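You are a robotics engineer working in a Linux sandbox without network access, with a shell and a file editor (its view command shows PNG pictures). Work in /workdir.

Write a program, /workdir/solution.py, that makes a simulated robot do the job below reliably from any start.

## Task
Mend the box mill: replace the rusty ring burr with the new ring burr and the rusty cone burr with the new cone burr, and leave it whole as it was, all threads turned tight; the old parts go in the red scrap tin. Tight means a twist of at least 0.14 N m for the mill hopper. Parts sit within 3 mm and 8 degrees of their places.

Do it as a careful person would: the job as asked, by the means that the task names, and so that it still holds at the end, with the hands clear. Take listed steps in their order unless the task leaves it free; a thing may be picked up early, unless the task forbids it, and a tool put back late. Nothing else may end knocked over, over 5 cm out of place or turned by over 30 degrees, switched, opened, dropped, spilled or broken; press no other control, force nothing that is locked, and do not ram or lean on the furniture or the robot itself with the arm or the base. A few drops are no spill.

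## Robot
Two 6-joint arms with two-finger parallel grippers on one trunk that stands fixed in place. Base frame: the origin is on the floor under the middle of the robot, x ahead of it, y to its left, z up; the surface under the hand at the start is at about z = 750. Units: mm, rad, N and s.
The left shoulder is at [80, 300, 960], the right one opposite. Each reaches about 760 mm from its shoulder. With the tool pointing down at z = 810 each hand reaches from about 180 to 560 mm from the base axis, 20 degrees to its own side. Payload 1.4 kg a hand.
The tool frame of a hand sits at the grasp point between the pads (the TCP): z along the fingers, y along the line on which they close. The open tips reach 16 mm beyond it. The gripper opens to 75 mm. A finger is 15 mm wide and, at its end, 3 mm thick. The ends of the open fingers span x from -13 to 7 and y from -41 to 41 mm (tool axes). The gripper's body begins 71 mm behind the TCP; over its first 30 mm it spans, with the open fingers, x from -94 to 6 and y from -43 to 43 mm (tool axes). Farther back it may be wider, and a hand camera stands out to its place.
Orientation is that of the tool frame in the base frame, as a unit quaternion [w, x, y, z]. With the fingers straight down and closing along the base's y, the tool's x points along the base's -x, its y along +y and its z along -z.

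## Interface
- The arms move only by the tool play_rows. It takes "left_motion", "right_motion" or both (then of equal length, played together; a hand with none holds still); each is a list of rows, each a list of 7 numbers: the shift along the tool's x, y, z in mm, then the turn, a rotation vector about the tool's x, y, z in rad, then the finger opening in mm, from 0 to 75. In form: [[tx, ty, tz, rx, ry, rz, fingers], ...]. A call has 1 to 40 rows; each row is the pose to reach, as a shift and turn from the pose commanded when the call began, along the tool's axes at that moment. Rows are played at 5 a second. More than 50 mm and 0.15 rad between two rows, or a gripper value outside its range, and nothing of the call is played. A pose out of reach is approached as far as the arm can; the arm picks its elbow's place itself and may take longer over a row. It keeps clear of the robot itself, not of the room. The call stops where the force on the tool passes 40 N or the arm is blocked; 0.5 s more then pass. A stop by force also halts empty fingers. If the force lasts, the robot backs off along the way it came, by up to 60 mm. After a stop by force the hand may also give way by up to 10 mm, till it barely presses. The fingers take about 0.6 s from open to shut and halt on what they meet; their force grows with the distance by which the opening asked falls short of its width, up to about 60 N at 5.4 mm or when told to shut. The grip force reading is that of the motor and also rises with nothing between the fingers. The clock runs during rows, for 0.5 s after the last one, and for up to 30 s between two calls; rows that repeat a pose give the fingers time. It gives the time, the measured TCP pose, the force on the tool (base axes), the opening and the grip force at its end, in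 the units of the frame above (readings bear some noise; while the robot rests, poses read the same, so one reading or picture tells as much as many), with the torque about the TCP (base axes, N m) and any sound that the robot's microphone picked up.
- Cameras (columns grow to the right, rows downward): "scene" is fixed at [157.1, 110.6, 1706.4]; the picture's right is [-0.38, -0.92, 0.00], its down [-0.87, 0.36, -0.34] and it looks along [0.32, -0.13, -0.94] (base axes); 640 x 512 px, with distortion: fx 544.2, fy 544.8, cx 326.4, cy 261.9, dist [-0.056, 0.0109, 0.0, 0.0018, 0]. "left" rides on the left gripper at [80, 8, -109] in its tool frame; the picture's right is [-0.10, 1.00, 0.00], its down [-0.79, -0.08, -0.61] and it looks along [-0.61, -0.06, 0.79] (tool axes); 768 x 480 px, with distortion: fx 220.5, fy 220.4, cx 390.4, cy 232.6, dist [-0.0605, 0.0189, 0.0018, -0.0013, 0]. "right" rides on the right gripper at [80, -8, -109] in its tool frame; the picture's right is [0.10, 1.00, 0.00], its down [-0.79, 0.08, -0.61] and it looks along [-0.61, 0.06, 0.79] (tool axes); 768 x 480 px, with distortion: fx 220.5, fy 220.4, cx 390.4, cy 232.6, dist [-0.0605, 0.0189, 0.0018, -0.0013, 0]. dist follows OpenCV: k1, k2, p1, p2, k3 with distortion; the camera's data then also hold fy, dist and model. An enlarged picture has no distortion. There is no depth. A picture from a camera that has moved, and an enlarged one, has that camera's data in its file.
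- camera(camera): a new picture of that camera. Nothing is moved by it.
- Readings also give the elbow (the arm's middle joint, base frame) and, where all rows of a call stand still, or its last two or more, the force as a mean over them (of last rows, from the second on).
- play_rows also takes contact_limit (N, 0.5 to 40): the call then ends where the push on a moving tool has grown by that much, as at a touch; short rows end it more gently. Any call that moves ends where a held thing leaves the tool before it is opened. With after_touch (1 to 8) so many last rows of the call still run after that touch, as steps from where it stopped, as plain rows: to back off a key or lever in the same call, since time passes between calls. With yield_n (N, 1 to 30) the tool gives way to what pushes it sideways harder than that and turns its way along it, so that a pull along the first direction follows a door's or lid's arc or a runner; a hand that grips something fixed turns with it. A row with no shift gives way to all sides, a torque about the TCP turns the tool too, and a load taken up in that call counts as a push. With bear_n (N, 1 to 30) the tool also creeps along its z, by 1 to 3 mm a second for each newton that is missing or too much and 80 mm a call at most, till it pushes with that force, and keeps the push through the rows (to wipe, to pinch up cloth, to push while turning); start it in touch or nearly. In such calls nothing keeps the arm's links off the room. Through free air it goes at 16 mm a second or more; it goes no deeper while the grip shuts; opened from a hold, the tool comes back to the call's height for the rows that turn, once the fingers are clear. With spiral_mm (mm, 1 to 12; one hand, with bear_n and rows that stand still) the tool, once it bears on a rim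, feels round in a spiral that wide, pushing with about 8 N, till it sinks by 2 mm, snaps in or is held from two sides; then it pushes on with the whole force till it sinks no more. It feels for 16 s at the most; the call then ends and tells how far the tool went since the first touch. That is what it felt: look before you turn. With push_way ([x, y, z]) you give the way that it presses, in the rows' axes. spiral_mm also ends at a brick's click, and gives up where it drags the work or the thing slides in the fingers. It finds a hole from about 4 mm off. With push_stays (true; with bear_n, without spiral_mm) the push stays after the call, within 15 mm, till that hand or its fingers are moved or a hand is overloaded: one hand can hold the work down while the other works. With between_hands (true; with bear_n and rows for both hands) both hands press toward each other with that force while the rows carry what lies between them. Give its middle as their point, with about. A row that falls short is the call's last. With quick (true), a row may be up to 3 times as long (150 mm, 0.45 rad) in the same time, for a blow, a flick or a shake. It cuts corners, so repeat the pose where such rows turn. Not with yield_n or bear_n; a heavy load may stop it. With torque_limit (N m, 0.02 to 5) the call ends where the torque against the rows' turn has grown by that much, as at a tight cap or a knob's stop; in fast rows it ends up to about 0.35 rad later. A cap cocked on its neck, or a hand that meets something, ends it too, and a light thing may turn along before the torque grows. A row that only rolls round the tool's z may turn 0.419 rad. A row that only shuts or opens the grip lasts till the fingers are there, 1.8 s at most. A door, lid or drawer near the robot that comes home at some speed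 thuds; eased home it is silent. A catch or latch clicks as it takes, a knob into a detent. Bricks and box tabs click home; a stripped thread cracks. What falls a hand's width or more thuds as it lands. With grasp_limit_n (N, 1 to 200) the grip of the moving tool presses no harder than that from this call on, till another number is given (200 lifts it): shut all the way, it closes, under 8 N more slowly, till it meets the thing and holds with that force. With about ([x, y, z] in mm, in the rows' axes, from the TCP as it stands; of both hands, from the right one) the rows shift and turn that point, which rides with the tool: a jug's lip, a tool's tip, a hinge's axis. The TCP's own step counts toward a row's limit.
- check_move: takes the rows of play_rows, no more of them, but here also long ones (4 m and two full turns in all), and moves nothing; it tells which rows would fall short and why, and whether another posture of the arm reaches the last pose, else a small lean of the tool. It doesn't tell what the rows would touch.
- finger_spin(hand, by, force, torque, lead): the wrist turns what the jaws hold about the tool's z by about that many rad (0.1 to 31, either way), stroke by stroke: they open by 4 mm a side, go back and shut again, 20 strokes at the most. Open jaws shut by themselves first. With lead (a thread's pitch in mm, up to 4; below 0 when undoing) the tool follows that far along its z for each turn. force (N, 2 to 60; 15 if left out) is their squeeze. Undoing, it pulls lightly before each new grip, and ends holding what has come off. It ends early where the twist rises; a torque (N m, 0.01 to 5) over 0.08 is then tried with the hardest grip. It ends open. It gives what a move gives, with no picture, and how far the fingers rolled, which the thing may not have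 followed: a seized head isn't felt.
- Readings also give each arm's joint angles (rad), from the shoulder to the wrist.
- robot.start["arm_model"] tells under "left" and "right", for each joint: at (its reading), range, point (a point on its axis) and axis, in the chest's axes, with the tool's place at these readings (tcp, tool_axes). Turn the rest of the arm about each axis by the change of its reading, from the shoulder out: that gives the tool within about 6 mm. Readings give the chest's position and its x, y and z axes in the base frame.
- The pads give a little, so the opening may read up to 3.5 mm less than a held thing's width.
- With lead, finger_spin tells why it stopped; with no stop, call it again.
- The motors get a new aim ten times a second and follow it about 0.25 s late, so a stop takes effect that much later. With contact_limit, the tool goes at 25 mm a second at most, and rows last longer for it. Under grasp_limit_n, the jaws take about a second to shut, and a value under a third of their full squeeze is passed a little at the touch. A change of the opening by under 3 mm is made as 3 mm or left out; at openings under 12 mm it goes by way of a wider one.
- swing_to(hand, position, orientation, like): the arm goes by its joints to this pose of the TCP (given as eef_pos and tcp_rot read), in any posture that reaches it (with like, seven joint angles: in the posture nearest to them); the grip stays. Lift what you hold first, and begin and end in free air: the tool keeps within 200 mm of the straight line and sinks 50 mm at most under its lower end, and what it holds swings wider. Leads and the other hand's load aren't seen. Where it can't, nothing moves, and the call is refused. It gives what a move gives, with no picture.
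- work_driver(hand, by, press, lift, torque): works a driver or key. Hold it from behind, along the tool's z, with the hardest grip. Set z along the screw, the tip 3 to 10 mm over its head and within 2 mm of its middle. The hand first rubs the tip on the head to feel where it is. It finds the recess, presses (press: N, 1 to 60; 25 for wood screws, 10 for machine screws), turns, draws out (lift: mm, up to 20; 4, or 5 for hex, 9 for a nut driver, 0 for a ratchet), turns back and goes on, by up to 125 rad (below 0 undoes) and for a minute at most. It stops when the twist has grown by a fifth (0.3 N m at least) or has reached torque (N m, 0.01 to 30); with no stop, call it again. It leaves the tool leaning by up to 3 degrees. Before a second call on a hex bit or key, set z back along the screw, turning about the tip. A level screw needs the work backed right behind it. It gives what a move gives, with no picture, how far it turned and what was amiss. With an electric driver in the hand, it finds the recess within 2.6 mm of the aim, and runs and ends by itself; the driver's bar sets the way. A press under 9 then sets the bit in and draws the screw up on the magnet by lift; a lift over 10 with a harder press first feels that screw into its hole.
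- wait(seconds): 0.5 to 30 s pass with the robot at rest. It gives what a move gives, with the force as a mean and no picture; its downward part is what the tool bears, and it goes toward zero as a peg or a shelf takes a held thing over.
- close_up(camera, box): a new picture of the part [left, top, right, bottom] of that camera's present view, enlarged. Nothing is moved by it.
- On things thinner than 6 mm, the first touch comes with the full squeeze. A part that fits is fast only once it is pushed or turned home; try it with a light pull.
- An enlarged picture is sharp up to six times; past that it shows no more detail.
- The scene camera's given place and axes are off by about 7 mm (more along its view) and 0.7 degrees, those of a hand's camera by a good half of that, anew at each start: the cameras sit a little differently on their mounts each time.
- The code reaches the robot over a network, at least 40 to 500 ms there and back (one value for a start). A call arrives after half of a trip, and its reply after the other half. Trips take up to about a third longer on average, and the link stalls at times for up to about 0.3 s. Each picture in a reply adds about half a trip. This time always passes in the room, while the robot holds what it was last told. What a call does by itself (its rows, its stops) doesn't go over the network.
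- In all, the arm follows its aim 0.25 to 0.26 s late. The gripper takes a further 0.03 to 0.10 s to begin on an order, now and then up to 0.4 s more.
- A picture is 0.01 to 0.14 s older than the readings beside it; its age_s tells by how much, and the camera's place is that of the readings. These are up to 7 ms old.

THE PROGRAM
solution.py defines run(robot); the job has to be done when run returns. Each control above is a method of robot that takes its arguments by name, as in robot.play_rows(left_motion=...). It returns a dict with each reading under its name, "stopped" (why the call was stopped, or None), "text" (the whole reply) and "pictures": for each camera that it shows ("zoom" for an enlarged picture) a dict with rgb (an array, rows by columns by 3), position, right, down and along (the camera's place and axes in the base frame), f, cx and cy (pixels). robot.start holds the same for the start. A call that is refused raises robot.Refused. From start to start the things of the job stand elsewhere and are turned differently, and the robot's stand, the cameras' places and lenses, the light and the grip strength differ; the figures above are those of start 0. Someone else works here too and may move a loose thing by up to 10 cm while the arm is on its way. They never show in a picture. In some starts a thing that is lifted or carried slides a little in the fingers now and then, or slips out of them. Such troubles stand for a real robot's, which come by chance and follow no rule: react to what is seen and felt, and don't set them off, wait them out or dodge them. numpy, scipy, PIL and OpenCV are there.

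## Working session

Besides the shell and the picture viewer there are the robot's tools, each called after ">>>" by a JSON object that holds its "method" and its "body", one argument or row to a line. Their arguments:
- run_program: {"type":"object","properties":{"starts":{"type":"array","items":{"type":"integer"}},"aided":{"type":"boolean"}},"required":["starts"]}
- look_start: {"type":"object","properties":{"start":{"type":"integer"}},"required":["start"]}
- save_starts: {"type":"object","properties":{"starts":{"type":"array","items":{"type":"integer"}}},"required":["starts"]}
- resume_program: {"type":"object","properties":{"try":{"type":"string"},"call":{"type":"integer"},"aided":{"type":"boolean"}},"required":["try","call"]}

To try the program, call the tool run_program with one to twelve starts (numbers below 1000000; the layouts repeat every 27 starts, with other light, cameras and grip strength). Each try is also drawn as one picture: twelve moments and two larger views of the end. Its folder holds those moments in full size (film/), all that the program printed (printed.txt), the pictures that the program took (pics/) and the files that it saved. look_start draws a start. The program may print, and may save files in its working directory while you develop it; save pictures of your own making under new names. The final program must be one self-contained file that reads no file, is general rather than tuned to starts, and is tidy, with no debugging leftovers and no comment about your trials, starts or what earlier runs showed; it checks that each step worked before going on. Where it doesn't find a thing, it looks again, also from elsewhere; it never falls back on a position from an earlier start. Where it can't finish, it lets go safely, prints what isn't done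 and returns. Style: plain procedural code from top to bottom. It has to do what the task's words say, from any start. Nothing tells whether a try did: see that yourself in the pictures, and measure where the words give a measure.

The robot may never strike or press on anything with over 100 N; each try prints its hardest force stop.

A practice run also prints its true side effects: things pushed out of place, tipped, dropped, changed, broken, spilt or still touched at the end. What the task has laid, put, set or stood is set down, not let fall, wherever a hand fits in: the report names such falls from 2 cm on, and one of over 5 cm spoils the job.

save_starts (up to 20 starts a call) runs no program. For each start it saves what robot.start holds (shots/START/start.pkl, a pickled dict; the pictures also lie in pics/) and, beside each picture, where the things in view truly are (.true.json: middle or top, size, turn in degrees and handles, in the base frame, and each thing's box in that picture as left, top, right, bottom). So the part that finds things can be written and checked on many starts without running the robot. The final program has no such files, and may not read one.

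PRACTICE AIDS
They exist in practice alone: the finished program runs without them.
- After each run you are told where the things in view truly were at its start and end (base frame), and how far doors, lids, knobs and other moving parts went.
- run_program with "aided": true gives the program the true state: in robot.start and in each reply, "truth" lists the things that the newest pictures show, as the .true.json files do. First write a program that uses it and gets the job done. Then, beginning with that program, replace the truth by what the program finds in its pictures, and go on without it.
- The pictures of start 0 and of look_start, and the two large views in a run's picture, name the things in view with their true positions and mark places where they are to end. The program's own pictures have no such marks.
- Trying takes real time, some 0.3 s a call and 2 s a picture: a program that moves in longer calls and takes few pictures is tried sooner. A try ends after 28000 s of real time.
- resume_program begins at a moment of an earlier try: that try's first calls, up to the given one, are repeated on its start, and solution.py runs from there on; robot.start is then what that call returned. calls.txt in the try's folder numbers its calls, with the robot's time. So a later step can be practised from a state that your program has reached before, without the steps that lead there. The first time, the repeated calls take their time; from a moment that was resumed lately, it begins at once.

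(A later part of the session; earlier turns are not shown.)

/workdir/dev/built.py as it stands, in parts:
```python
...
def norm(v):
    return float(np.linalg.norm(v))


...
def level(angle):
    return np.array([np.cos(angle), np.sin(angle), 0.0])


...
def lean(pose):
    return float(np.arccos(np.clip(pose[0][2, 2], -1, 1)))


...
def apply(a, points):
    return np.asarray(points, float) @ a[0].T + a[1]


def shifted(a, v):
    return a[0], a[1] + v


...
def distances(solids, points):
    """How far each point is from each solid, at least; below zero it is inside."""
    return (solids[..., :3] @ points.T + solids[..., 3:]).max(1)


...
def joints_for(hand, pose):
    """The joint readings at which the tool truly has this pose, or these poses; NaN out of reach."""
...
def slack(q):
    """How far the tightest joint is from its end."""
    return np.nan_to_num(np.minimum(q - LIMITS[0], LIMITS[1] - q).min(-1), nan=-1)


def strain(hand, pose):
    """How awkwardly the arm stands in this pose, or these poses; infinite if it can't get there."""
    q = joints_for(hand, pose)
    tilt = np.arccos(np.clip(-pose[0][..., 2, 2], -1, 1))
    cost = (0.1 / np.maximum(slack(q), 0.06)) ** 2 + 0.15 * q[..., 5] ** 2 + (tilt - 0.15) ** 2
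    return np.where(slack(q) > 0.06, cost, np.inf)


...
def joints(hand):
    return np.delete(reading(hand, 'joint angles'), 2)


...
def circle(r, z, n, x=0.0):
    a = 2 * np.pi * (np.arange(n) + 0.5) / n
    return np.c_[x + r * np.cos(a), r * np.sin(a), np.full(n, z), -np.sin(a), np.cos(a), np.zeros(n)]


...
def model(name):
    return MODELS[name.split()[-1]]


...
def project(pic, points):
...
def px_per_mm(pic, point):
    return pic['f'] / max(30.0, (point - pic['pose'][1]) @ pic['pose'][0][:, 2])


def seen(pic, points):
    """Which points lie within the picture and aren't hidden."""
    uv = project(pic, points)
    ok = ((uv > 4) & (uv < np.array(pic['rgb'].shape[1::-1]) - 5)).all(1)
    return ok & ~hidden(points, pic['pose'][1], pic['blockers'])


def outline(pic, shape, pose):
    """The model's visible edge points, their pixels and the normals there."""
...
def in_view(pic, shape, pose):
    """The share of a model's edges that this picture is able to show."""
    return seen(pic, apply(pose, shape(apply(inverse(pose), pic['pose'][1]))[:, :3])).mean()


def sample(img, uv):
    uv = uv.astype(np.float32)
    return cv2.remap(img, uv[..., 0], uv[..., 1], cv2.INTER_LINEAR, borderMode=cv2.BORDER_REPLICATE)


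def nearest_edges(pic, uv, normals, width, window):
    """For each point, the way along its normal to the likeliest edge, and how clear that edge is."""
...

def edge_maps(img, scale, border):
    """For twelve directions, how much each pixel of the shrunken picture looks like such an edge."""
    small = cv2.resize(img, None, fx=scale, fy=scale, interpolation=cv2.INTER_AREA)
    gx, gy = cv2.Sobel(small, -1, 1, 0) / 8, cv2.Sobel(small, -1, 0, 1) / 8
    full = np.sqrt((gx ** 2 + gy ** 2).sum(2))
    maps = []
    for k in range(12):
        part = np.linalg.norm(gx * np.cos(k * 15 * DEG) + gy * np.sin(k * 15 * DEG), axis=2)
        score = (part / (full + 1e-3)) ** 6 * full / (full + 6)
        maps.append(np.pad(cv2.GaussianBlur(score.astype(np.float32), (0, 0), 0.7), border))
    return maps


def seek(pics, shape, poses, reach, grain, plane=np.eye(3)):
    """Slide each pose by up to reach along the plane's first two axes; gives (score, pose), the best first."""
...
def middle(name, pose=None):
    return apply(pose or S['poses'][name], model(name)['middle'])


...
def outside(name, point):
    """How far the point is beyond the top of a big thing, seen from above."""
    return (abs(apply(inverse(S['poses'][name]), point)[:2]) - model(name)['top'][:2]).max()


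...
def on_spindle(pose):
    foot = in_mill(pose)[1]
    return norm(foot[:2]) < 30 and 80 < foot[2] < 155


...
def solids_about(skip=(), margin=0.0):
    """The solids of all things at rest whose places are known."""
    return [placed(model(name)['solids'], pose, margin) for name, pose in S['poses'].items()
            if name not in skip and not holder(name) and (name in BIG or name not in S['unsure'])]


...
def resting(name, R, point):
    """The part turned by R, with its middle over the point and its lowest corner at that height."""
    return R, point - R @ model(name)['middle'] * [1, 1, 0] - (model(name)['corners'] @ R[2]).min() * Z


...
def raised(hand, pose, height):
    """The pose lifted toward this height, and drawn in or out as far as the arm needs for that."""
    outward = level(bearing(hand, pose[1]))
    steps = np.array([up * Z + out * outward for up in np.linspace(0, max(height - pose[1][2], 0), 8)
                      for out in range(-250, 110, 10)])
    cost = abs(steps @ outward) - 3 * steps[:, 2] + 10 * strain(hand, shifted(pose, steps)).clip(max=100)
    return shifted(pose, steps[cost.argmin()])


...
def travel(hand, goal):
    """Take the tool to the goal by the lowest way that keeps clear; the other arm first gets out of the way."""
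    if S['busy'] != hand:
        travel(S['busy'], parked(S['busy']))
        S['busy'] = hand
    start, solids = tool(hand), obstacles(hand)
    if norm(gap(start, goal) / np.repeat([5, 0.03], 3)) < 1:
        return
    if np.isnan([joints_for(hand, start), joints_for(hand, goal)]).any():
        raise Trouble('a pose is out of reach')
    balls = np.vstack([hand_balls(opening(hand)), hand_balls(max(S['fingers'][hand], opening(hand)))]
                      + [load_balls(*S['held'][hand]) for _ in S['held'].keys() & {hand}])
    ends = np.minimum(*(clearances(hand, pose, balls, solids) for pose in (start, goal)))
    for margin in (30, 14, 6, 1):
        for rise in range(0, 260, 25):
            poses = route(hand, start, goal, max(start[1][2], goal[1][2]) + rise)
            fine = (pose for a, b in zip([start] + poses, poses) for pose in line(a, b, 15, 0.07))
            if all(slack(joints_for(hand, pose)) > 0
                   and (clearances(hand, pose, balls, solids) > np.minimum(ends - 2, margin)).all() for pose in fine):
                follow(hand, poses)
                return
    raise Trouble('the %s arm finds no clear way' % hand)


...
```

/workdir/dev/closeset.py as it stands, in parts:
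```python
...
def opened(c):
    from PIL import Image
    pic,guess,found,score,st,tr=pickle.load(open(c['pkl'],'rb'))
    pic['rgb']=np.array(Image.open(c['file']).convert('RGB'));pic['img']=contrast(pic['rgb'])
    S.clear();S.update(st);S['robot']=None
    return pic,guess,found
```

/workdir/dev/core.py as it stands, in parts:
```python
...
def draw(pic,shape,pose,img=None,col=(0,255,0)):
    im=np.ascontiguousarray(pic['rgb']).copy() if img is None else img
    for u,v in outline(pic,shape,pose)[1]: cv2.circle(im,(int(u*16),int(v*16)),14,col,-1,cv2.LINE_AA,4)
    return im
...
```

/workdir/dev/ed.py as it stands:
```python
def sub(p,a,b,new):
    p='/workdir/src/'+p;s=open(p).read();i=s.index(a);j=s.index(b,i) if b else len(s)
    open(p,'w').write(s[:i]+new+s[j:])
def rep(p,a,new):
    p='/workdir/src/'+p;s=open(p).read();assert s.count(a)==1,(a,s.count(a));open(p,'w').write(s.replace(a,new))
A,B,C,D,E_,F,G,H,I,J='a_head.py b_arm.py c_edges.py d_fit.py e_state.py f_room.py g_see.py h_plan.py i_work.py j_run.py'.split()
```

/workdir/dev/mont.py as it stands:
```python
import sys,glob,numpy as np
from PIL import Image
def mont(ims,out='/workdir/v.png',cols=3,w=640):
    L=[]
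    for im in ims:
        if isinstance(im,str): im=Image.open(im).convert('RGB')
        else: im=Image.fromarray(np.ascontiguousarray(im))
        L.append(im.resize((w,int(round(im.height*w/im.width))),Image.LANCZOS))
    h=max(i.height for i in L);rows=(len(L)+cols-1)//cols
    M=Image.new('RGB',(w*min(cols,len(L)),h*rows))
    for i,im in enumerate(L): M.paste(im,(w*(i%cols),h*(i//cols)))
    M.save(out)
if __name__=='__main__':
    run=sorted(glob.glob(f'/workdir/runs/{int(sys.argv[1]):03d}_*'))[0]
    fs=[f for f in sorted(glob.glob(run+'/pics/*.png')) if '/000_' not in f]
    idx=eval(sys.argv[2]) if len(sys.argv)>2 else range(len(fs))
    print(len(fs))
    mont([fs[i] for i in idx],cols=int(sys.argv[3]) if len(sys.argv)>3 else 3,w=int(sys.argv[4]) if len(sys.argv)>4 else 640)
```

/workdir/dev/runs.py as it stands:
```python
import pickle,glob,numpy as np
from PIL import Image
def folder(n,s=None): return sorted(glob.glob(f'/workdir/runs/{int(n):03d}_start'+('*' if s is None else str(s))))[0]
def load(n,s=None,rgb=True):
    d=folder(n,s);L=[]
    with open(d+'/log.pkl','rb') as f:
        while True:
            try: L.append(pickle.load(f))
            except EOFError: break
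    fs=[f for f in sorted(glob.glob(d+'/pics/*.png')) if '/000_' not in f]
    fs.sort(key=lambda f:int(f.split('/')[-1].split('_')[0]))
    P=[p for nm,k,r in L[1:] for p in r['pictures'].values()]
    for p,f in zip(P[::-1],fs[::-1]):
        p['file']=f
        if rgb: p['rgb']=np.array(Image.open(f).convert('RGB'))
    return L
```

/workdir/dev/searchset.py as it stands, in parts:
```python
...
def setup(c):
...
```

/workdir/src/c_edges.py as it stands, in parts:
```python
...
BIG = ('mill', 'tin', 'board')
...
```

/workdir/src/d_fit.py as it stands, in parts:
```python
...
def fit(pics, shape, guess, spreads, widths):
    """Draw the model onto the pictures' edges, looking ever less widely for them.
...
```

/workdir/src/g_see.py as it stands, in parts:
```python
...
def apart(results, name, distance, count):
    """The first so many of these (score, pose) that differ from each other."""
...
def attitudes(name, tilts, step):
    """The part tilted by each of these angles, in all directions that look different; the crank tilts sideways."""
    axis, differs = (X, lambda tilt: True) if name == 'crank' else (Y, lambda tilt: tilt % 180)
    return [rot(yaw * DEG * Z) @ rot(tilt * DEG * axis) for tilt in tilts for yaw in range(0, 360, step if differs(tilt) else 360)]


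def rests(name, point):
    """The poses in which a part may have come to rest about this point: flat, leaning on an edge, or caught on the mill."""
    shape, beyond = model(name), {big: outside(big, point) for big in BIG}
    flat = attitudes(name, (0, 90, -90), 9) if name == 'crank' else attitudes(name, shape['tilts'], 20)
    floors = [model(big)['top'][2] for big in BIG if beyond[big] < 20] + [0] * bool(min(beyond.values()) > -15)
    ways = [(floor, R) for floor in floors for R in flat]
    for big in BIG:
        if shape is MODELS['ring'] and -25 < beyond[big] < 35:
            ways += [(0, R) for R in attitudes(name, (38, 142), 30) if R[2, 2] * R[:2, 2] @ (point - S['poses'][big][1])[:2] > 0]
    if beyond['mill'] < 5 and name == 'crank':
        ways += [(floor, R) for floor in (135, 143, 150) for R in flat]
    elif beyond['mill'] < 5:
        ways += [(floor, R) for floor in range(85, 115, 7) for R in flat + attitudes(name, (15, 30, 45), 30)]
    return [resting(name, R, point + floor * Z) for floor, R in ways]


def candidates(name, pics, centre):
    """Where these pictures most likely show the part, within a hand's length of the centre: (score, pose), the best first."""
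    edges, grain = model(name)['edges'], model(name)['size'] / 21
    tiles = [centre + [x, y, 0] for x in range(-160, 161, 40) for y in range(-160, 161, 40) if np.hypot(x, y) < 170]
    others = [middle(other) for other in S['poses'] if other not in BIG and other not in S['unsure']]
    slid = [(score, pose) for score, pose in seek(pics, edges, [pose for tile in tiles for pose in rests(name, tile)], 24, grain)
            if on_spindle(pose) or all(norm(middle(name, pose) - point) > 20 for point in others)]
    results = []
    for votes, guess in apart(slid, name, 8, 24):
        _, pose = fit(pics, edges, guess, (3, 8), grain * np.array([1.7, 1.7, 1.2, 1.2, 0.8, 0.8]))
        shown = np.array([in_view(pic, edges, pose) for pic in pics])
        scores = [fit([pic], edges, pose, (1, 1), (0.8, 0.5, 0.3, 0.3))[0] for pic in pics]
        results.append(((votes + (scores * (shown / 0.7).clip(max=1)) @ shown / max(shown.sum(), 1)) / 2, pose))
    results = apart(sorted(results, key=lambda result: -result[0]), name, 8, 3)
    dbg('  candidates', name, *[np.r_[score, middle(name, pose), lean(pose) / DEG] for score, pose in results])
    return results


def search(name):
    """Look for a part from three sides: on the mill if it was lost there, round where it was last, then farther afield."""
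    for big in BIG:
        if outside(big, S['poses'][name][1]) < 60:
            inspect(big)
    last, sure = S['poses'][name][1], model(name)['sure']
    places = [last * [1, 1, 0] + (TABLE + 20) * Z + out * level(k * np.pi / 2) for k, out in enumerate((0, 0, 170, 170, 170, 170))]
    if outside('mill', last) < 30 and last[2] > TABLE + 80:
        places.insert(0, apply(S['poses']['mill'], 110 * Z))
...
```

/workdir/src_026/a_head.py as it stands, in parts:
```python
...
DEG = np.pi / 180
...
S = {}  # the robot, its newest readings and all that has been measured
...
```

View /workdir/v.png

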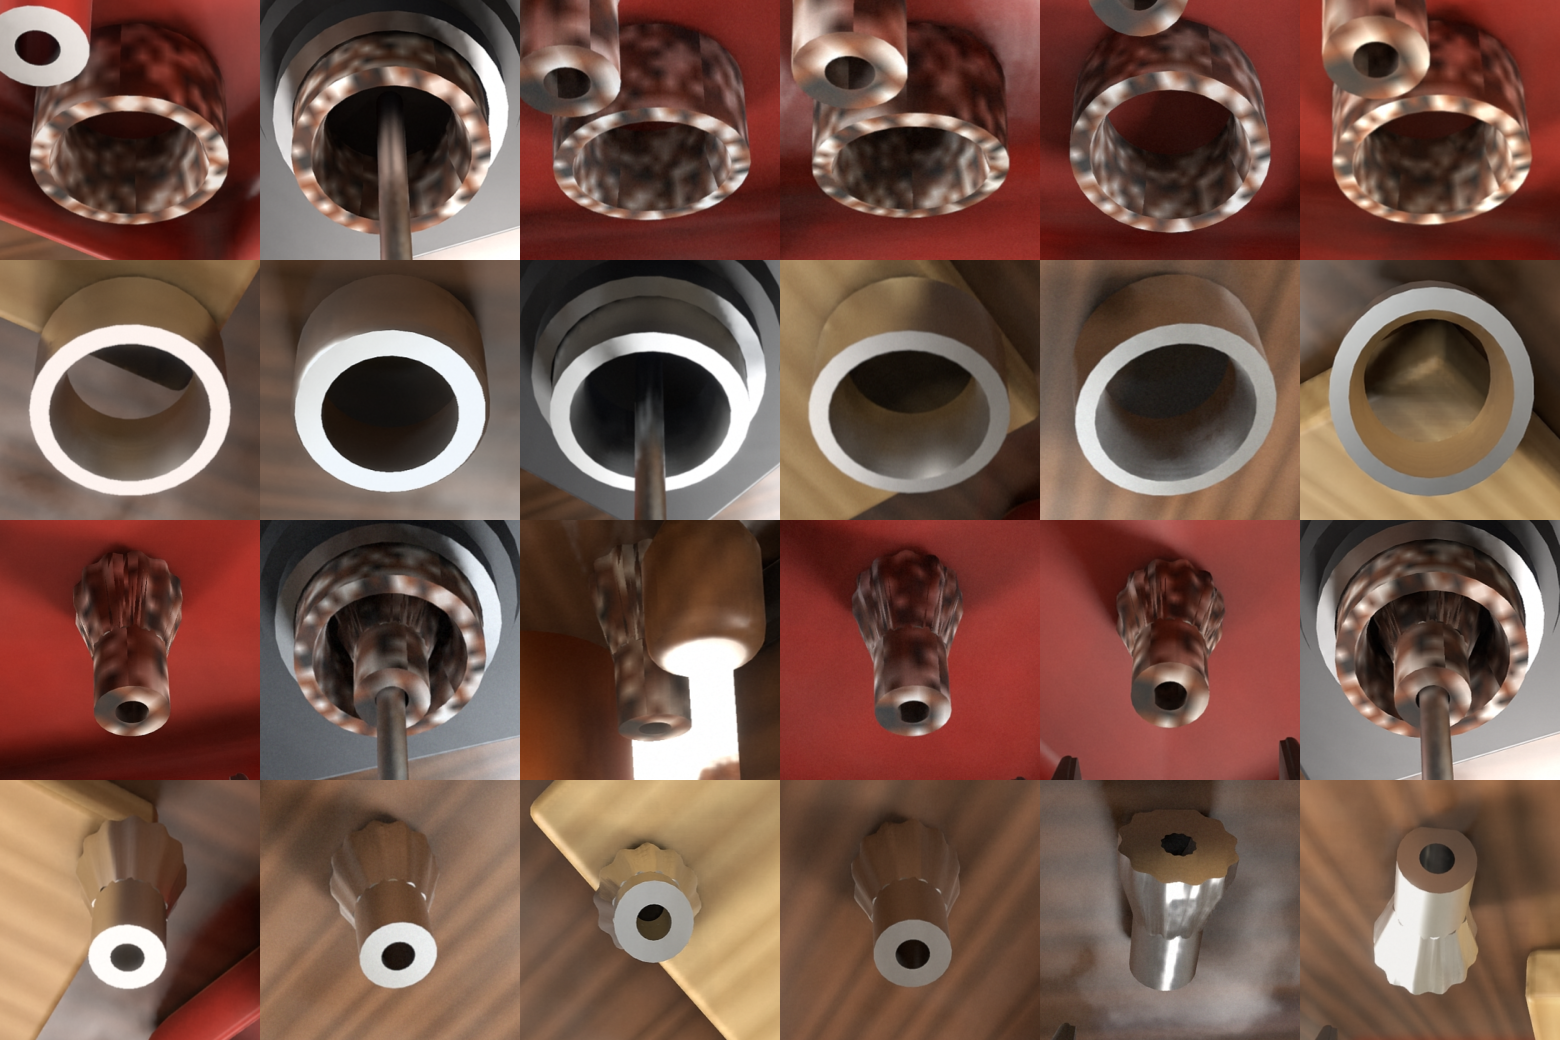

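```bash
cd /workdir; cat > /tmp/c4.py <<'EOF'
import sys;sys.path.insert(0,'/workdir/dev')
from closeset import *
C=[c for c in pickle.load(open('/workdir/dev/closeset.pkl','rb')) if c['score']>.4 and c['label'] in('true','twin') and c['name'].split()[-1] in('ring','cone')]
def corners(img,k,sigma,soft):
    small=cv2.resize(img,None,fx=k,fy=k,interpolation=cv2.INTER_AREA)
    gx,gy=cv2.Sobel(small,-1,1,0)/8,cv2.Sobel(small,-1,0,1)/8
    w=1/(np.sqrt((gx**2+gy**2).sum(2))+soft)**2
    a,b,c=[cv2.GaussianBlur((u*v).sum(2)*w,(0,0),sigma) for u,v in((gx,gx),(gx,gy),(gy,gy))]
    return np.sqrt(((a+c)/2-np.sqrt(((a-c)/2)**2+b*b)).clip(0))
def one(c):
    pic,guess,found=opened(c);name=c['name'];sc=px_per_mm(pic,middle(name,found));out=[]
    cs=apply(found,model(name)['corners']);m=middle(name,found)
    P=np.vstack([(cs[:,None]*t+cs*(1-t)).reshape(-1,3) for t in(.2,.4)])
    P=P[seen(pic,P)]
    if len(P)<20: return None
    for res,sig,soft in((3,2,8),(3,3,4),(2,2,8),(2,1.5,8),(3,2,3),(1.5,1.5,8)):
        k=min(1,res/sc);M=corners(pic['img'],k,sig,soft);out.append(np.median(sample(M,project(pic,P)[None]*k)))
    return out+[sc]
from multiprocessing import Pool
R=Pool(2).map(one,C)
for kind in('measure','held'):
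  for part in('ring','cone'):
    for lab in('new','rusty'):
        v=np.array([r for c,r in zip(C,R) if r and c['kind']==kind and c['name'].endswith(part) and (c['name'].startswith(lab))==(c['label']=='true')])
        print(kind,part,lab,len(v),*[str(np.round(np.percentile(v,q,axis=0),3)) for q in((50,95,100) if lab=='new' else (0,5,50))])
EOF
python3 /tmp/c4.py
```

```text
measure ring new 119 [0.06 0.1  0.07 0.06 0.11 0.08 6.45] [0.08 0.14 0.09 0.08 0.16 0.09 7.57] [0.1  0.16 0.12 0.11 0.18 0.13 7.94]
measure ring rusty 19 [0.18 0.27 0.22 0.21 0.27 0.23 5.7 ] [0.18 0.28 0.23 0.21 0.28 0.25 5.73] [0.2  0.3  0.25 0.23 0.3  0.27 6.55]
measure cone new 112 [0.07 0.13 0.1  0.08 0.12 0.12 6.59] [0.11 0.2  0.15 0.13 0.19 0.16 7.68] [0.12 0.21 0.16 0.14 0.22 0.17 7.94]
measure cone rusty 18 [0.15 0.25 0.2  0.18 0.26 0.21 6.07] [0.18 0.28 0.23 0.22 0.29 0.25 6.26] [0.21 0.32 0.27 0.25 0.32 0.29 7.37]
held ring new 94 [0.06 0.11 0.08 0.07 0.12 0.08 6.9 ] [0.08 0.15 0.11 0.09 0.16 0.12 6.96] [0.11 0.19 0.12 0.11 0.21 0.13 7.04]
held ring rusty 42 [0.17 0.28 0.23 0.21 0.28 0.25 6.83] [0.18 0.29 0.24 0.22 0.29 0.25 6.83] [0.2  0.3  0.25 0.23 0.31 0.27 6.9 ]
held cone new 90 [0.09 0.17 0.13 0.11 0.15 0.15 7.81] [0.11 0.2  0.16 0.14 0.2  0.17 7.93] [0.12 0.22 0.18 0.15 0.21 0.2  7.99]
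held cone rusty 27 [0.16 0.26 0.21 0.19 0.27 0.23 7.68] [0.19 0.29 0.24 0.22 0.3  0.26 7.7 ] [0.21 0.32 0.27 0.25 0.32 0.28 7.79]
```

```bash
cd /workdir; cp -r src src_028; cat > /tmp/e1.py <<'EOF'
import sys;sys.path.insert(0,'/workdir/dev')
from ed import *
rep(F,"""    cost = abs(steps @ outward) - 3 * steps[:, 2] + 10 * strain(hand, shifted(pose, steps)).clip(max=100)
""","""    poses = shifted(pose, steps)
    cost = abs(steps @ outward) - 3 * steps[:, 2] + 10 * strain(hand, poses).clip(max=100)
    cost -= 3000 * slack(joints_for(hand, poses)).clip(max=0.06)
""")
rep(F,"""            if all(slack(joints_for(hand, pose)) > 0
""","""            if all(slack(joints_for(hand, pose)) > min(slack(joints(hand)) - 0.03, 0)
""")
rep(D,"""def edge_maps(""",'''def all_round(pic, shape, pose):
    """The share of the model's edges that the picture bears out, among those of the direction where it is least."""
    points, uv, normals = outline(pic, shape, pose)
    if len(points) < 10:
        return 0.0
    scale = px_per_mm(pic, pose[1])
    spread = max(1.3, 0.2 * scale)
    way, weight = nearest_edges(pic, uv, normals, spread, 2.5 * scale)
    crowd = np.exp(-((uv[:, None] - uv) ** 2).sum(2) / (2 * scale) ** 2).sum(1)
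    lengths = np.array([normals @ level(k * np.pi / 8)[:2] for k in range(8)]) ** 8 / crowd
    return float((lengths @ (weight / (1 + (1.25 * way / spread) ** 4)) / (lengths.sum(1) + 1e-6)).min())


def speckle(pic, points, grain, blur):
    """How much the picture's edges run in all directions about these points, seen in pixels of so many mm."""
    scale = min(1.0, 1 / (grain * px_per_mm(pic, points.mean(0))))
    gx, gy = slopes(pic['img'], scale)
    weight = 1 / (np.sqrt((gx ** 2 + gy ** 2).sum(2)) + 8) ** 2
    a, b, c = (cv2.GaussianBlur((u * v).sum(2) * weight, (0, 0), blur) for u, v in ((gx, gx), (gx, gy), (gy, gy)))
    least = ((a + c) / 2 - np.hypot((a - c) / 2, b)).clip(min=0)
    return sample(np.sqrt(least), project(pic, points)[None] * scale)[0]


def edge_maps(''')
rep(D,"""    small = cv2.resize(img, None, fx=scale, fy=scale, interpolation=cv2.INTER_AREA)
    gx, gy = cv2.Sobel(small, -1, 1, 0) / 8, cv2.Sobel(small, -1, 0, 1) / 8
""","""    gx, gy = slopes(img, scale)
""")
rep(D,"""def speckle(""",'''def slopes(img, scale):
    small = cv2.resize(img, None, fx=scale, fy=scale, interpolation=cv2.INTER_AREA)
    return cv2.Sobel(small, -1, 1, 0) / 8, cv2.Sobel(small, -1, 0, 1) / 8


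def speckle(''')
sub(G,"def rests(","def search(",'''def rests(name, point):
    """The poses in which a part may have come to rest about this point: flat, or leaning on something near."""
    beyond = {big: outside(big, point) for big in BIG}
    turns = attitudes(name, (0, 90, -90), 9) if name == 'crank' else attitudes(name, model(name)['tilts'], 20)
    floors = [model(big)['top'][2] for big in BIG if beyond[big] < 15] + [0] * bool(min(beyond.values()) > -15)
    if beyond['mill'] < 0:
        floors += (135, 143, 150) if name == 'crank' else (88, 96, 104)
    ways = [(floor, R) for floor in floors for R in turns]
    if name != 'crank' and distances(np.vstack(solids_about([name])), point[None] + (min(floors) + 10) * Z).min() < 35:
        ways += [(min(floors) + 8 * (beyond['mill'] < 0), R) for R in attitudes(name, LEANS, 30)]
    return [resting(name, R, point + floor * Z) for floor, R in ways]

LEANS = (20, 40, 65, 115, 140)


def eye_catchers(pics, centre):
    """The points within a hand's length of the centre where all the pictures show something small."""
    points = centre + np.array([(x, y, 0) for x in range(-175, 180, 5) for y in range(-175, 180, 5) if np.hypot(x, y) < 180])
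    lifted = points + np.outer([80 * (outside('mill', point) < 0) for point in points], Z)
    values = np.zeros(len(points))
    for rise in (10, 22, 34):
        shown = np.array([seen(pic, lifted + rise * Z) for pic in pics])
        logs = np.log([speckle(pic, lifted + rise * Z, 1, 7) + 0.01 for pic in pics])
        values = np.maximum(values, np.exp((logs * shown).sum(0) / shown.sum(0).clip(min=1)) * np.sqrt(shown.mean(0)))
    places = []
    while len(places) < 20 and values.max() > 0.15:
        places.append(points[values.argmax()])
        values[np.linalg.norm(points - places[-1], axis=1) < 25] = 0
    return places


def candidates(name, pics, centre):
    """Where these pictures most likely show the part: (score, pose), the best first."""
    edges, size = model(name)['edges'], model(name)['size']
    grain = size / 21
    others = [middle(other) for other in S['poses'] if other not in BIG and other not in S['unsure']]
    guesses = [pose for place in eye_catchers(pics, centre) for pose in rests(name, place)]
    if not guesses:
        return []
    slid = [(score, pose) for score, pose in seek(pics, edges, guesses, 0.85 * size, grain)
            if on_spindle(pose) or all(norm(middle(name, pose) - point) > 15 for point in others)]
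    results = []
    for votes, guess in apart(slid, name, 8, 40):
        _, pose = fit(pics, edges, guess, (3, 8), grain * np.array([1.7, 1.7, 1.2, 1.2, 0.8, 0.8]))
        shown = np.array([in_view(pic, edges, pose) for pic in pics])
        fits = [fit([pic], edges, pose, (1, 1), (0.8, 0.5, 0.3, 0.3)) for pic in pics]
        w = (shown / 0.7).clip(max=1) * shown / max(shown.sum(), 1)
        results.append((votes, w @ [f[0] for f in fits], w @ [all_round(pic, edges, f[1]) for pic, f in zip(pics, fits)], pose))
    return results


''')
EOF
python3 /tmp/e1.py; cat > /tmp/ev.py <<'EOF'
import sys,time;sys.path.insert(0,'/workdir/dev')
from searchset import *
C=pickle.load(open('/workdir/dev/searchset.pkl','rb'))
def one(c):
    pics,centre=setup(c);S['unsure'].add(c['name']);t=time.process_time()
    R=candidates(c['name'],pics,centre);t=time.process_time()-t;tc=np.array(c['truth']['centre']);n=c['name']
    return dict(tag=c['tag'],name=n,tilt=c['truth']['tilt'],tc=tc,off=norm((tc-centre)[:2]),t=t,R=[(*r[:3],norm(middle(n,r[3])-tc),lean(r[3])/DEG,*middle(n,r[3])) for r in R],P=[r[3] for r in R])
from multiprocessing import Pool
R=Pool(2).map(one,C,1);pickle.dump(R,open('/tmp/ev.pkl','wb'))
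EOF
cat > /tmp/ev2.py <<'EOF'
import pickle,numpy as np,sys
R=pickle.load(open('/tmp/ev.pkl','rb'));np.set_printoptions(precision=2,suppress=True,linewidth=200)
W=np.array(eval(sys.argv[1]),float);W/=W.sum();n=0;ranks=[];fm=[]
for r in R:
    a=np.array(r['R']).reshape(-1,8);s=a[:,:3]@W;o=np.argsort(-s);a=a[o];s=s[o]
    near=a[:,3]<25;good=near&(abs(a[:,4]-r['tilt'])<15)
    if r['off']>170:
        if len(s): fm.append(s[0])
        continue
    k=np.argmax(good) if good.any() else 99;ranks.append(k)
    f=lambda m:'%.2f %s t%.0f'%(s[m][0],a[m][0,:3],a[m][0,4]) if m.any() else '-'
    if len(sys.argv)>2 and (k>0 or sys.argv[2]=='all'): print('%-10s %-10s t%-3d z%d %2.0fs rank %2d'%(r['tag'],r['name'],r['tilt'],r['tc'][2],r['t'],k),'|',f(good),'|',f(near&~good),'|',f(~near),a[~near][0,5:].round() if (~near).any() else '')
print(W,'ranks',np.bincount(np.minimum(ranks,5)),'absent: top score',np.percentile(fm,[50,90,100]))
EOF
time python3 /tmp/ev.py; for w in 1,1,0 1,1,1 0,1,1 0,0,1 1,0,1 1,0,2; do python3 /tmp/ev2.py $w; done
```

```text
Still running in the background as job /tmp/bash_jobs.1000/22c7e018e912 (pid 8140).
```

```bash
cd /workdir; cat /tmp/bash_jobs.1000/22c7e018e912/std{out,err}; python3 /tmp/ev2.py 1,1,1 v | cut -c1-200
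```

```text
[0.5 0.5 0. ] ranks [89  2  3  0  0 28] absent: top score [0.47 0.52 0.61]
[0.33 0.33 0.33] ranks [92  1  1  0  0 28] absent: top score [0.4  0.51 0.58]
[0.  0.5 0.5] ranks [93  0  0  0  0 29] absent: top score [0.42 0.58 0.69]
[0. 0. 1.] ranks [92  1  0  0  0 29] absent: top score [0.31 0.53 0.68]
[0.5 0.  0.5] ranks [92  1  1  0  0 28] absent: top score [0.36 0.44 0.53]
[0.33 0.   0.67] ranks [92  1  1  0  0 28] absent: top score [0.36 0.47 0.58]

real	15m43.046s
user	30m52.978s
sys	0m2.833s
26/31/65   new cone   t0   z783  7s rank 20 | 0.26 [0.38 0.21 0.17] t3 | 0.49 [0.3  0.68 0.48] t19 | 0.46 [0.32 0.75 0.31] t70 [ 135. -511.  768.]
26/50/75   new cone   t97  z759 11s rank 99 | - | - | 0.45 [0.3  0.65 0.39] t33 [679.   2. 766.]
28/55/229  rusty cone t0   z852 13s rank 99 | - | 0.37 [0.29 0.5  0.31] t92 | 0.38 [0.3  0.5  0.34] t100 [502. 274. 840.]
28/55/237  rusty cone t0   z852 13s rank 99 | - | 0.36 [0.29 0.47 0.32] t45 | 0.36 [0.33 0.47 0.28] t133 [418. 419. 759.]
28/55/247  rusty cone t0   z852 12s rank 99 | - | 0.35 [0.27 0.44 0.32] t113 | 0.30 [0.45 0.38 0.06] t88 [375. 279. 763.]
28/55/253  rusty cone t0   z852 14s rank 99 | - | - | 0.35 [0.33 0.57 0.15] t133 [465. 237. 759.]
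28/55/279  rusty cone t0   z852 11s rank 99 | - | 0.34 [0.27 0.44 0.32] t37 | 0.39 [0.26 0.7  0.21] t129 [445. 312. 761.]
28/55/294  rusty cone t0   z852 11s rank 99 | - | 0.38 [0.33 0.54 0.27] t124 | 0.45 [0.39 0.54 0.42] t106 [452. 316. 754.]
28/57/120  crank      t0   z907 32s rank 99 | - | 0.30 [0.33 0.36 0.21] t94 | 0.68 [0.42 0.84 0.78] t1 [544. 164. 902.]
28/57/209  hopper     t0   z864 14s rank  2 | 0.76 [0.54 0.88 0.86] t1 | 0.79 [0.62 0.9  0.87] t179 | 0.30 [0.37 0.32 0.22] t156 [577. 175. 869.]
28/57/278  rusty cone t0   z852 12s rank 99 | - | 0.40 [0.31 0.59 0.3 ] t48 | 0.29 [0.37 0.39 0.13] t68 [509. 244. 767.]
28/57/295  rusty cone t0   z852 12s rank 99 | - | 0.39 [0.31 0.62 0.26] t48 | 0.35 [0.32 0.41 0.31] t76 [506. 230. 769.]
28/57/310  rusty cone t0   z852  9s rank 99 | - | 0.42 [0.32 0.63 0.29] t48 | 0.34 [0.35 0.43 0.22] t72 [506. 248. 767.]
28/57/324  rusty cone t0   z852 13s rank 99 | - | 0.41 [0.3  0.64 0.3 ] t49 | 0.41 [0.31 0.57 0.34] t73 [504. 248. 769.]
28/57/343  rusty cone t0   z852 13s rank 99 | - | 0.38 [0.28 0.53 0.34] t67 | 0.28 [0.29 0.35 0.21] t99 [568. 185. 839.]
28/66/225  rusty cone t0   z852 11s rank 99 | - | 0.41 [0.31 0.52 0.39] t61 | 0.37 [0.4  0.53 0.18] t43 [542. -12. 773.]
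28/66/235  rusty cone t0   z852 10s rank 99 | - | 0.32 [0.28 0.39 0.3 ] t94 | 0.55 [0.38 0.66 0.61] t108 [452. 136. 755.]
28/68/231  rusty cone t97  z759 10s rank  1 | 0.53 [0.3  0.76 0.54] t102 | 0.42 [0.28 0.64 0.33] t71 | 0.58 [0.47 0.69 0.57] t2 [340. -17. 768.]
28/68/274  rusty ring t0   z845 13s rank 99 | - | - | 0.44 [0.57 0.73 0.02] t40 [676.  -7. 771.]
28/70/195  rusty cone t0   z852 12s rank 99 | - | 0.36 [0.29 0.48 0.32] t71 | 0.36 [0.36 0.44 0.29] t71 [333. 119. 766.]
28/73/210  rusty cone t0   z852 10s rank 99 | - | 0.35 [0.3  0.46 0.29] t68 | 0.32 [0.34 0.52 0.1 ] t92 [392. 329. 766.]
28/73/222  rusty cone t0   z852  9s rank 99 | - | 0.32 [0.3  0.43 0.23] t43 | 0.38 [0.3  0.51 0.34] t108 [421. 260. 754.]
28/73/230  rusty cone t0   z852 11s rank 99 | - | 0.32 [0.33 0.39 0.23] t49 | 0.30 [0.34 0.39 0.18] t51 [449.  86. 767.]
28/73/251  rusty cone t0   z852 13s rank 99 | - | 0.34 [0.29 0.44 0.3 ] t117 | 0.38 [0.41 0.63 0.11] t44 [526. -18. 770.]
28/73/259  rusty cone t0   z852  7s rank 99 | - | 0.28 [0.25 0.32 0.25] t100 | 0.33 [0.31 0.45 0.24] t75 [537. 263. 777.]
28/73/277  rusty cone t0   z852 11s rank 99 | - | 0.33 [0.31 0.43 0.25] t69 | 0.33 [0.42 0.45 0.13] t76 [401. 353. 764.]
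28/73/307  rusty cone t0   z852 10s rank 99 | - | 0.35 [0.29 0.46 0.29] t67 | 0.33 [0.39 0.44 0.15] t68 [402. 344. 770.]
28/73/326  rusty cone t0   z852 15s rank 99 | - | 0.34 [0.3  0.39 0.33] t94 | 0.32 [0.31 0.52 0.14] t93 [392. 328. 763.]
28/73/338  rusty cone t0   z852 15s rank 99 | - | 0.32 [0.31 0.4  0.27] t93 | 0.31 [0.35 0.46 0.12] t100 [482. 216. 757.]
28/73/346  rusty cone t0   z852 16s rank 99 | - | 0.34 [0.29 0.42 0.31] t97 | 0.31 [0.3  0.44 0.19] t119 [342. 154. 760.]
[0.33 0.33 0.33] ranks [92  1  1  0  0 28] absent: top score [0.4  0.51 0.58]
```

```bash
cd /workdir; cat > /tmp/v1.py <<'EOF'
import sys,time;sys.path.insert(0,'/workdir/dev')
from searchset import *
from mont import mont
C=pickle.load(open('/workdir/dev/searchset.pkl','rb'));ims=[]
for c in C:
    if c['tag'] in sys.argv[1:]:
        pics,centre=setup(c);S['unsure'].add(c['name']);P=eye_catchers(pics,centre);print(c['tag'],c['truth']['centre'],centre,[round(norm((p-c['truth']['centre'])[:2])) for p in P])
        for p in pics:
            im=p['rgb'].copy()
            for q in P: cv2.circle(im,tuple(project(p,q+15*Z)[0].astype(int)),3,(0,255,0),-1)
            cv2.circle(im,tuple(project(p,np.array(c['truth']['centre'],float))[0].astype(int)),30,(255,0,0),1);ims.append(im)
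mont(ims)
EOF
python3 /tmp/v1.py 26/50/75 26/31/65 28/57/120
```

```text
26/31/65 [116.0, -486.0, 783.0] [ 158.61 -447.53  750.  ] [28, 127, 45, 130, 125, 179, 132, 189, 52, 9, 134, 146, 40, 136, 127, 210]
26/50/75 [600.0, -211.0, 759.0] [ 525.03 -108.13  750.  ] [215, 198, 201, 120, 31, 224, 166, 215, 13, 52, 171, 184, 197, 94, 178, 183, 209, 69, 174, 183]
28/57/120 [521.0, 154.0, 907.0] [628.67 161.48 750.  ] [97, 280, 88, 40, 213, 111, 65, 51, 28, 234, 143, 265, 271, 259, 143, 127, 78, 137, 188, 171]
```

View /workdir/v.png

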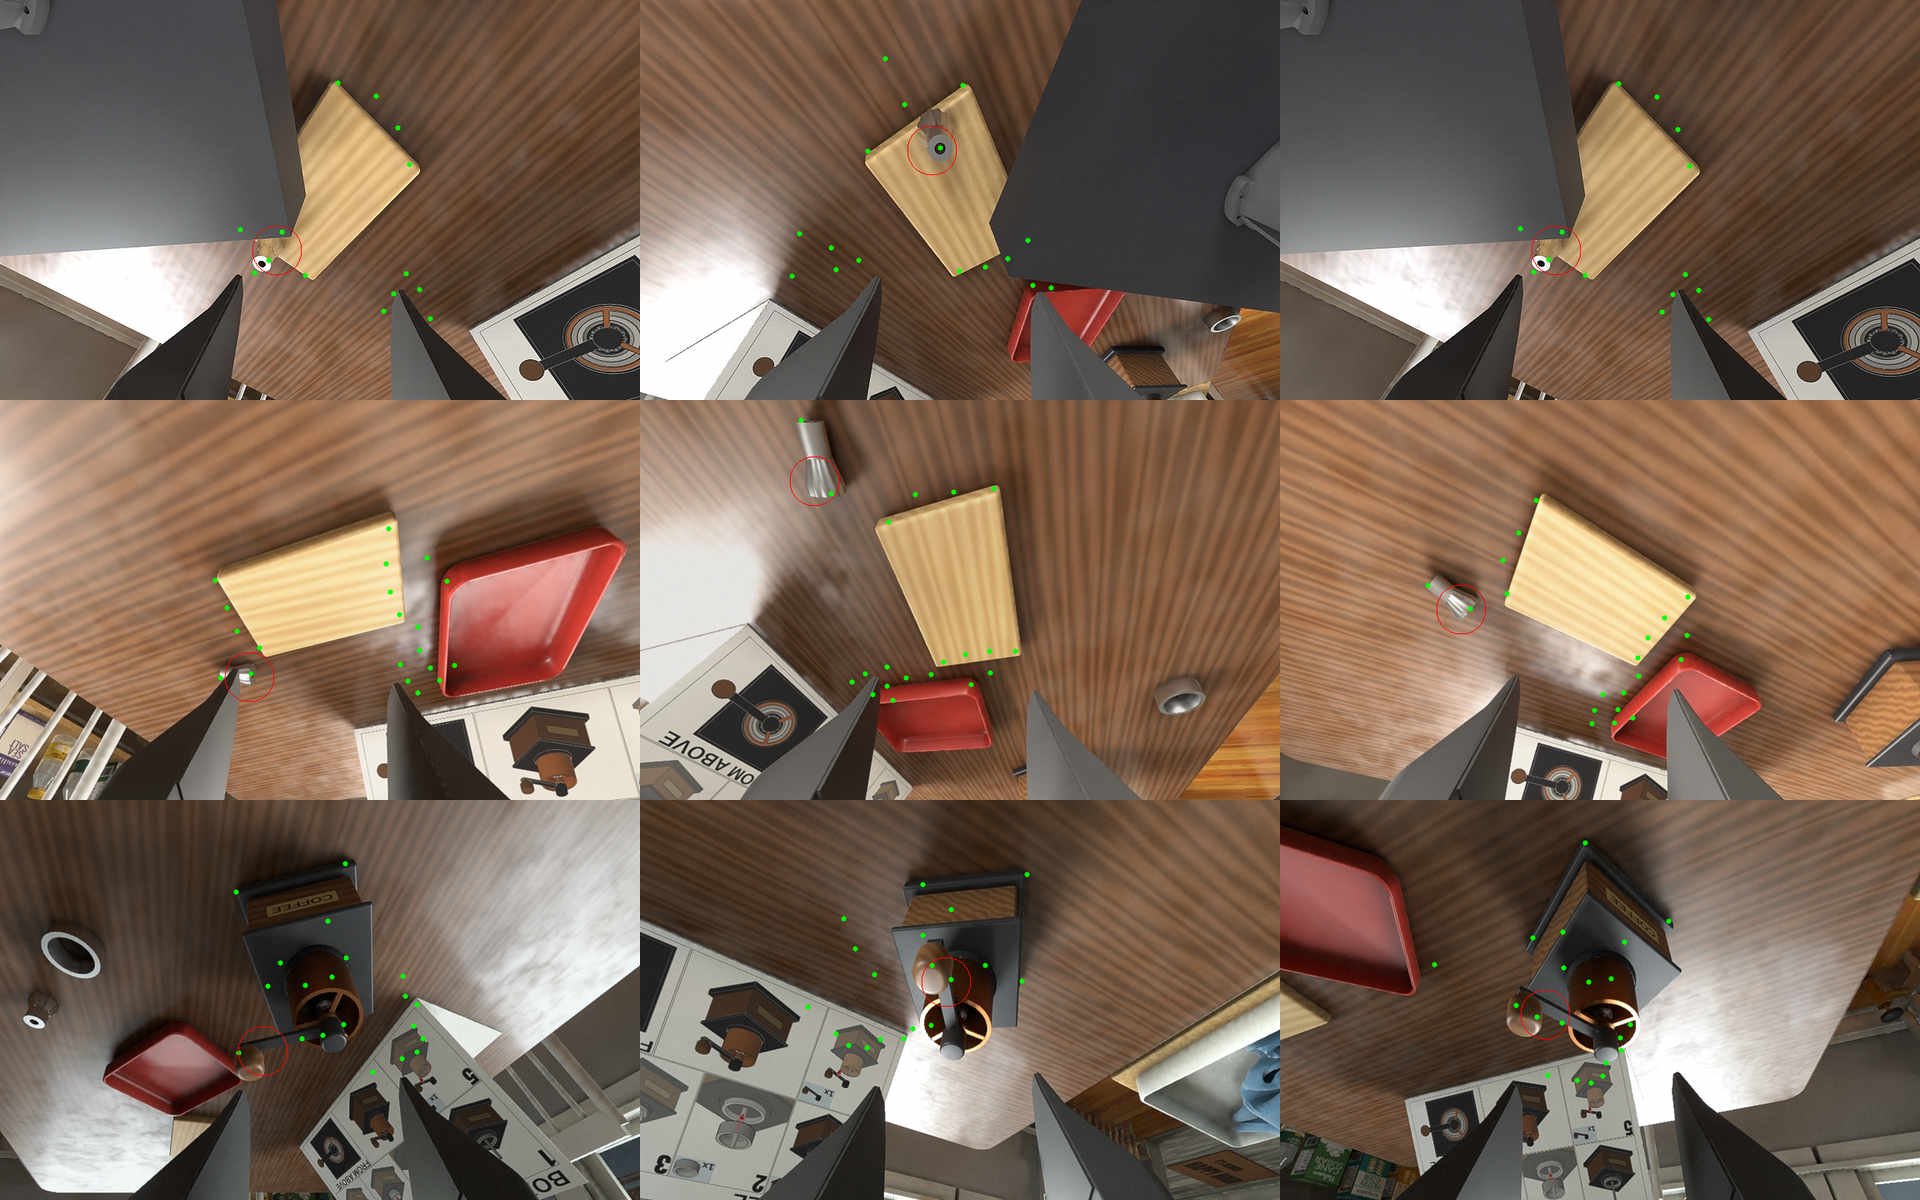

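```bash
cd /workdir; cat > /tmp/v2.py <<'EOF'
import sys,time;sys.path.insert(0,'/workdir/dev')
from searchset import *
from mont import mont
C=pickle.load(open('/workdir/dev/searchset.pkl','rb'));ims=[]
for c in C:
    if c['tag'] in sys.argv[1:]:
        pics,centre=setup(c);name=c['name'];S['unsure'].add(name);P=eye_catchers(pics,centre);edges=model(name)['edges'];size=model(name)['size'];grain=size/21
        for p in P:
            t=time.time();G=rests(name,p);R=apart(seek(pics,edges,G,.85*size,grain),name,8,3);t=time.time()-t;o=[]
            for v,g in R:
                _, pose = fit(pics, edges, g, (3, 8), grain * np.array([1.7, 1.7, 1.2, 1.2, 0.8, 0.8]))
                fits = [fit([pic], edges, pose, (1, 1), (0.8, 0.5, 0.3, 0.3)) for pic in pics]
                o.append('%.2f %s %s t%.0f'%(v,np.array([f[0] for f in fits]),np.array([all_round(pic,edges,f[1]) for pic,f in zip(pics,fits)]),lean(pose)/DEG))
                if norm((p-c['truth']['centre'])[:2])<20: ims+=[draw(pic,edges,pose)[max(0,int(uv[1])-60):int(uv[1])+60,max(0,int(uv[0])-60):int(uv[0])+60] for pic in pics for uv in project(pic,middle(name,pose))]
            print('%3d %3d %.1fs'%(norm((p-c['truth']['centre'])[:2]),len(G),t),' | '.join(o))
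mont(ims,w=300,cols=6)
EOF
python3 /tmp/v2.py 26/50/75
```

```text
214  80 1.1s 0.42 [0.49 0.   0.57] [0.21 0.   0.17] t42 | 0.33 [0.24 0.   0.54] [0.11 0.   0.17] t108 | 0.32 [0.25 0.02 0.64] [0.21 0.   0.18] t140
198  80 1.1s 0.37 [0.24 0.48 0.58] [0.14 0.05 0.11] t47 | 0.31 [0.19 0.13 0.62] [0.11 0.1  0.1 ] t128 | 0.24 [0.22 0.48 0.37] [0.11 0.1  0.09] t42
200 100 0.9s 0.29 [0.23 0.54 0.34] [0.17 0.3  0.27] t91 | 0.27 [0.24 0.19 0.18] [0.12 0.26 0.12] t97 | 0.26 [0.18 0.28 0.29] [0.07 0.23 0.21] t89
119 100 0.8s 0.28 [0.14 0.18 0.34] [0.05 0.02 0.04] t71 | 0.27 [0.2  0.17 0.2 ] [0.06 0.02 0.06] t108 | 0.26 [0.17 0.24 0.27] [0.09 0.02 0.08] t87
 30  20 0.4s 0.30 [0.58 0.57 0.77] [0.55 0.52 0.68] t97 | 0.27 [0.28 0.26 0.3 ] [0.13 0.08 0.21] t96 | 0.26 [0.44 0.39 0.65] [0.3  0.24 0.23] t82
223 100 1.2s 0.31 [0.49 0.01 0.55] [0.21 0.   0.18] t42 | 0.31 [0.33 0.06 0.48] [0.1  0.04 0.02] t43 | 0.29 [0.14 0.41 0.68] [0.08 0.14 0.04] t123
165  20 0.6s 0.15 [0.1  0.19 0.23] [0.05 0.1  0.15] t95 | 0.14 [0.19 0.17 0.27] [0.15 0.06 0.1 ] t4 | 0.13 [0.39 0.07 0.17] [0.35 0.03 0.1 ] t103
215  80 0.8s 0.33 [0.29 0.31 0.73] [0.05 0.04 0.11] t61 | 0.33 [0.6  0.3  0.51] [0.09 0.12 0.16] t122 | 0.33 [0.34 0.49 0.55] [0.15 0.18 0.21] t129
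 12  80 0.7s 0.30 [0.58 0.57 0.77] [0.55 0.53 0.7 ] t97 | 0.28 [0.68 0.32 0.28] [0.35 0.17 0.19] t71 | 0.25 [0.37 0.3  0.39] [0.23 0.17 0.22] t74
 51 100 0.7s 0.27 [0.53 0.4  0.52] [0.19 0.22 0.37] t97 | 0.24 [0.33 0.31 0.33] [0.14 0.21 0.21] t85 | 0.23 [0.75 0.14 0.37] [0.05 0.02 0.08] t133
171 100 0.7s 0.29 [0.31 0.23 0.12] [0.17 0.24 0.02] t97 | 0.26 [0.07 0.68 0.19] [0.03 0.2  0.16] t137 | 0.26 [0.41 0.39 0.13] [0.06 0.18 0.1 ] t75
183 100 0.6s 0.26 [0.33 0.22 0.52] [0.02 0.04 0.05] t108 | 0.24 [0.09 0.34 0.27] [0.06 0.1  0.16] t133 | 0.24 [0.07 0.48 0.27] [0.04 0.18 0.12] t138
197  20 0.6s 0.26 [0.4  0.07 0.31] [0.34 0.02 0.22] t94 | 0.23 [0.64 0.13 0.12] [0.4  0.03 0.11] t97 | 0.20 [0.32 0.03 0.21] [0.19 0.   0.15] t5
 94 100 0.7s 0.31 [0.27 0.67 0.34] [0.21 0.07 0.24] t93 | 0.27 [0.19 0.23 0.57] [0.01 0.12 0.17] t108 | 0.24 [0.39 0.16 0.35] [0.29 0.08 0.24] t99
178  20 0.6s 0.20 [0.34 0.14 0.13] [0.25 0.01 0.06] t94 | 0.18 [0.18 0.03 0.17] [0.09 0.01 0.09] t101 | 0.17 [0.23 0.07 0.2 ] [0.14 0.01 0.09] t93
183 100 0.8s 0.33 [0.41 0.41 0.63] [0.08 0.19 0.1 ] t114 | 0.32 [0.28 0.36 0.48] [0.06 0.15 0.1 ] t61 | 0.30 [0.19 0.43 0.39] [0.11 0.08 0.08] t43
208  80 0.8s 0.29 [0.42 0.27 0.59] [0.05 0.02 0.08] t46 | 0.29 [0.31 0.25 0.32] [0.06 0.18 0.03] t48 | 0.27 [0.14 0.37 0.66] [0.05 0.18 0.11] t117
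 68 100 0.8s 0.24 [0.44 0.12 0.21] [0.03 0.01 0.01] t61 | 0.23 [0.44 0.07 0.31] [0.04 0.   0.01] t118 | 0.22 [0.25 0.43 0.17] [0.1  0.1  0.08] t73
173 100 0.9s 0.25 [0.11 0.35 0.2 ] [0.07 0.06 0.12] t136 | 0.25 [0.14 0.51 0.24] [0.08 0.19 0.09] t44 | 0.24 [0.27 0.5  0.42] [0.17 0.35 0.25] t77
183  80 1.0s 0.34 [0.19 0.45 0.55] [0.09 0.13 0.11] t45 | 0.29 [0.19 0.18 0.65] [0.05 0.13 0.12] t128 | 0.23 [0.22 0.21 0.3 ] [0.16 0.11 0.17] t40
```

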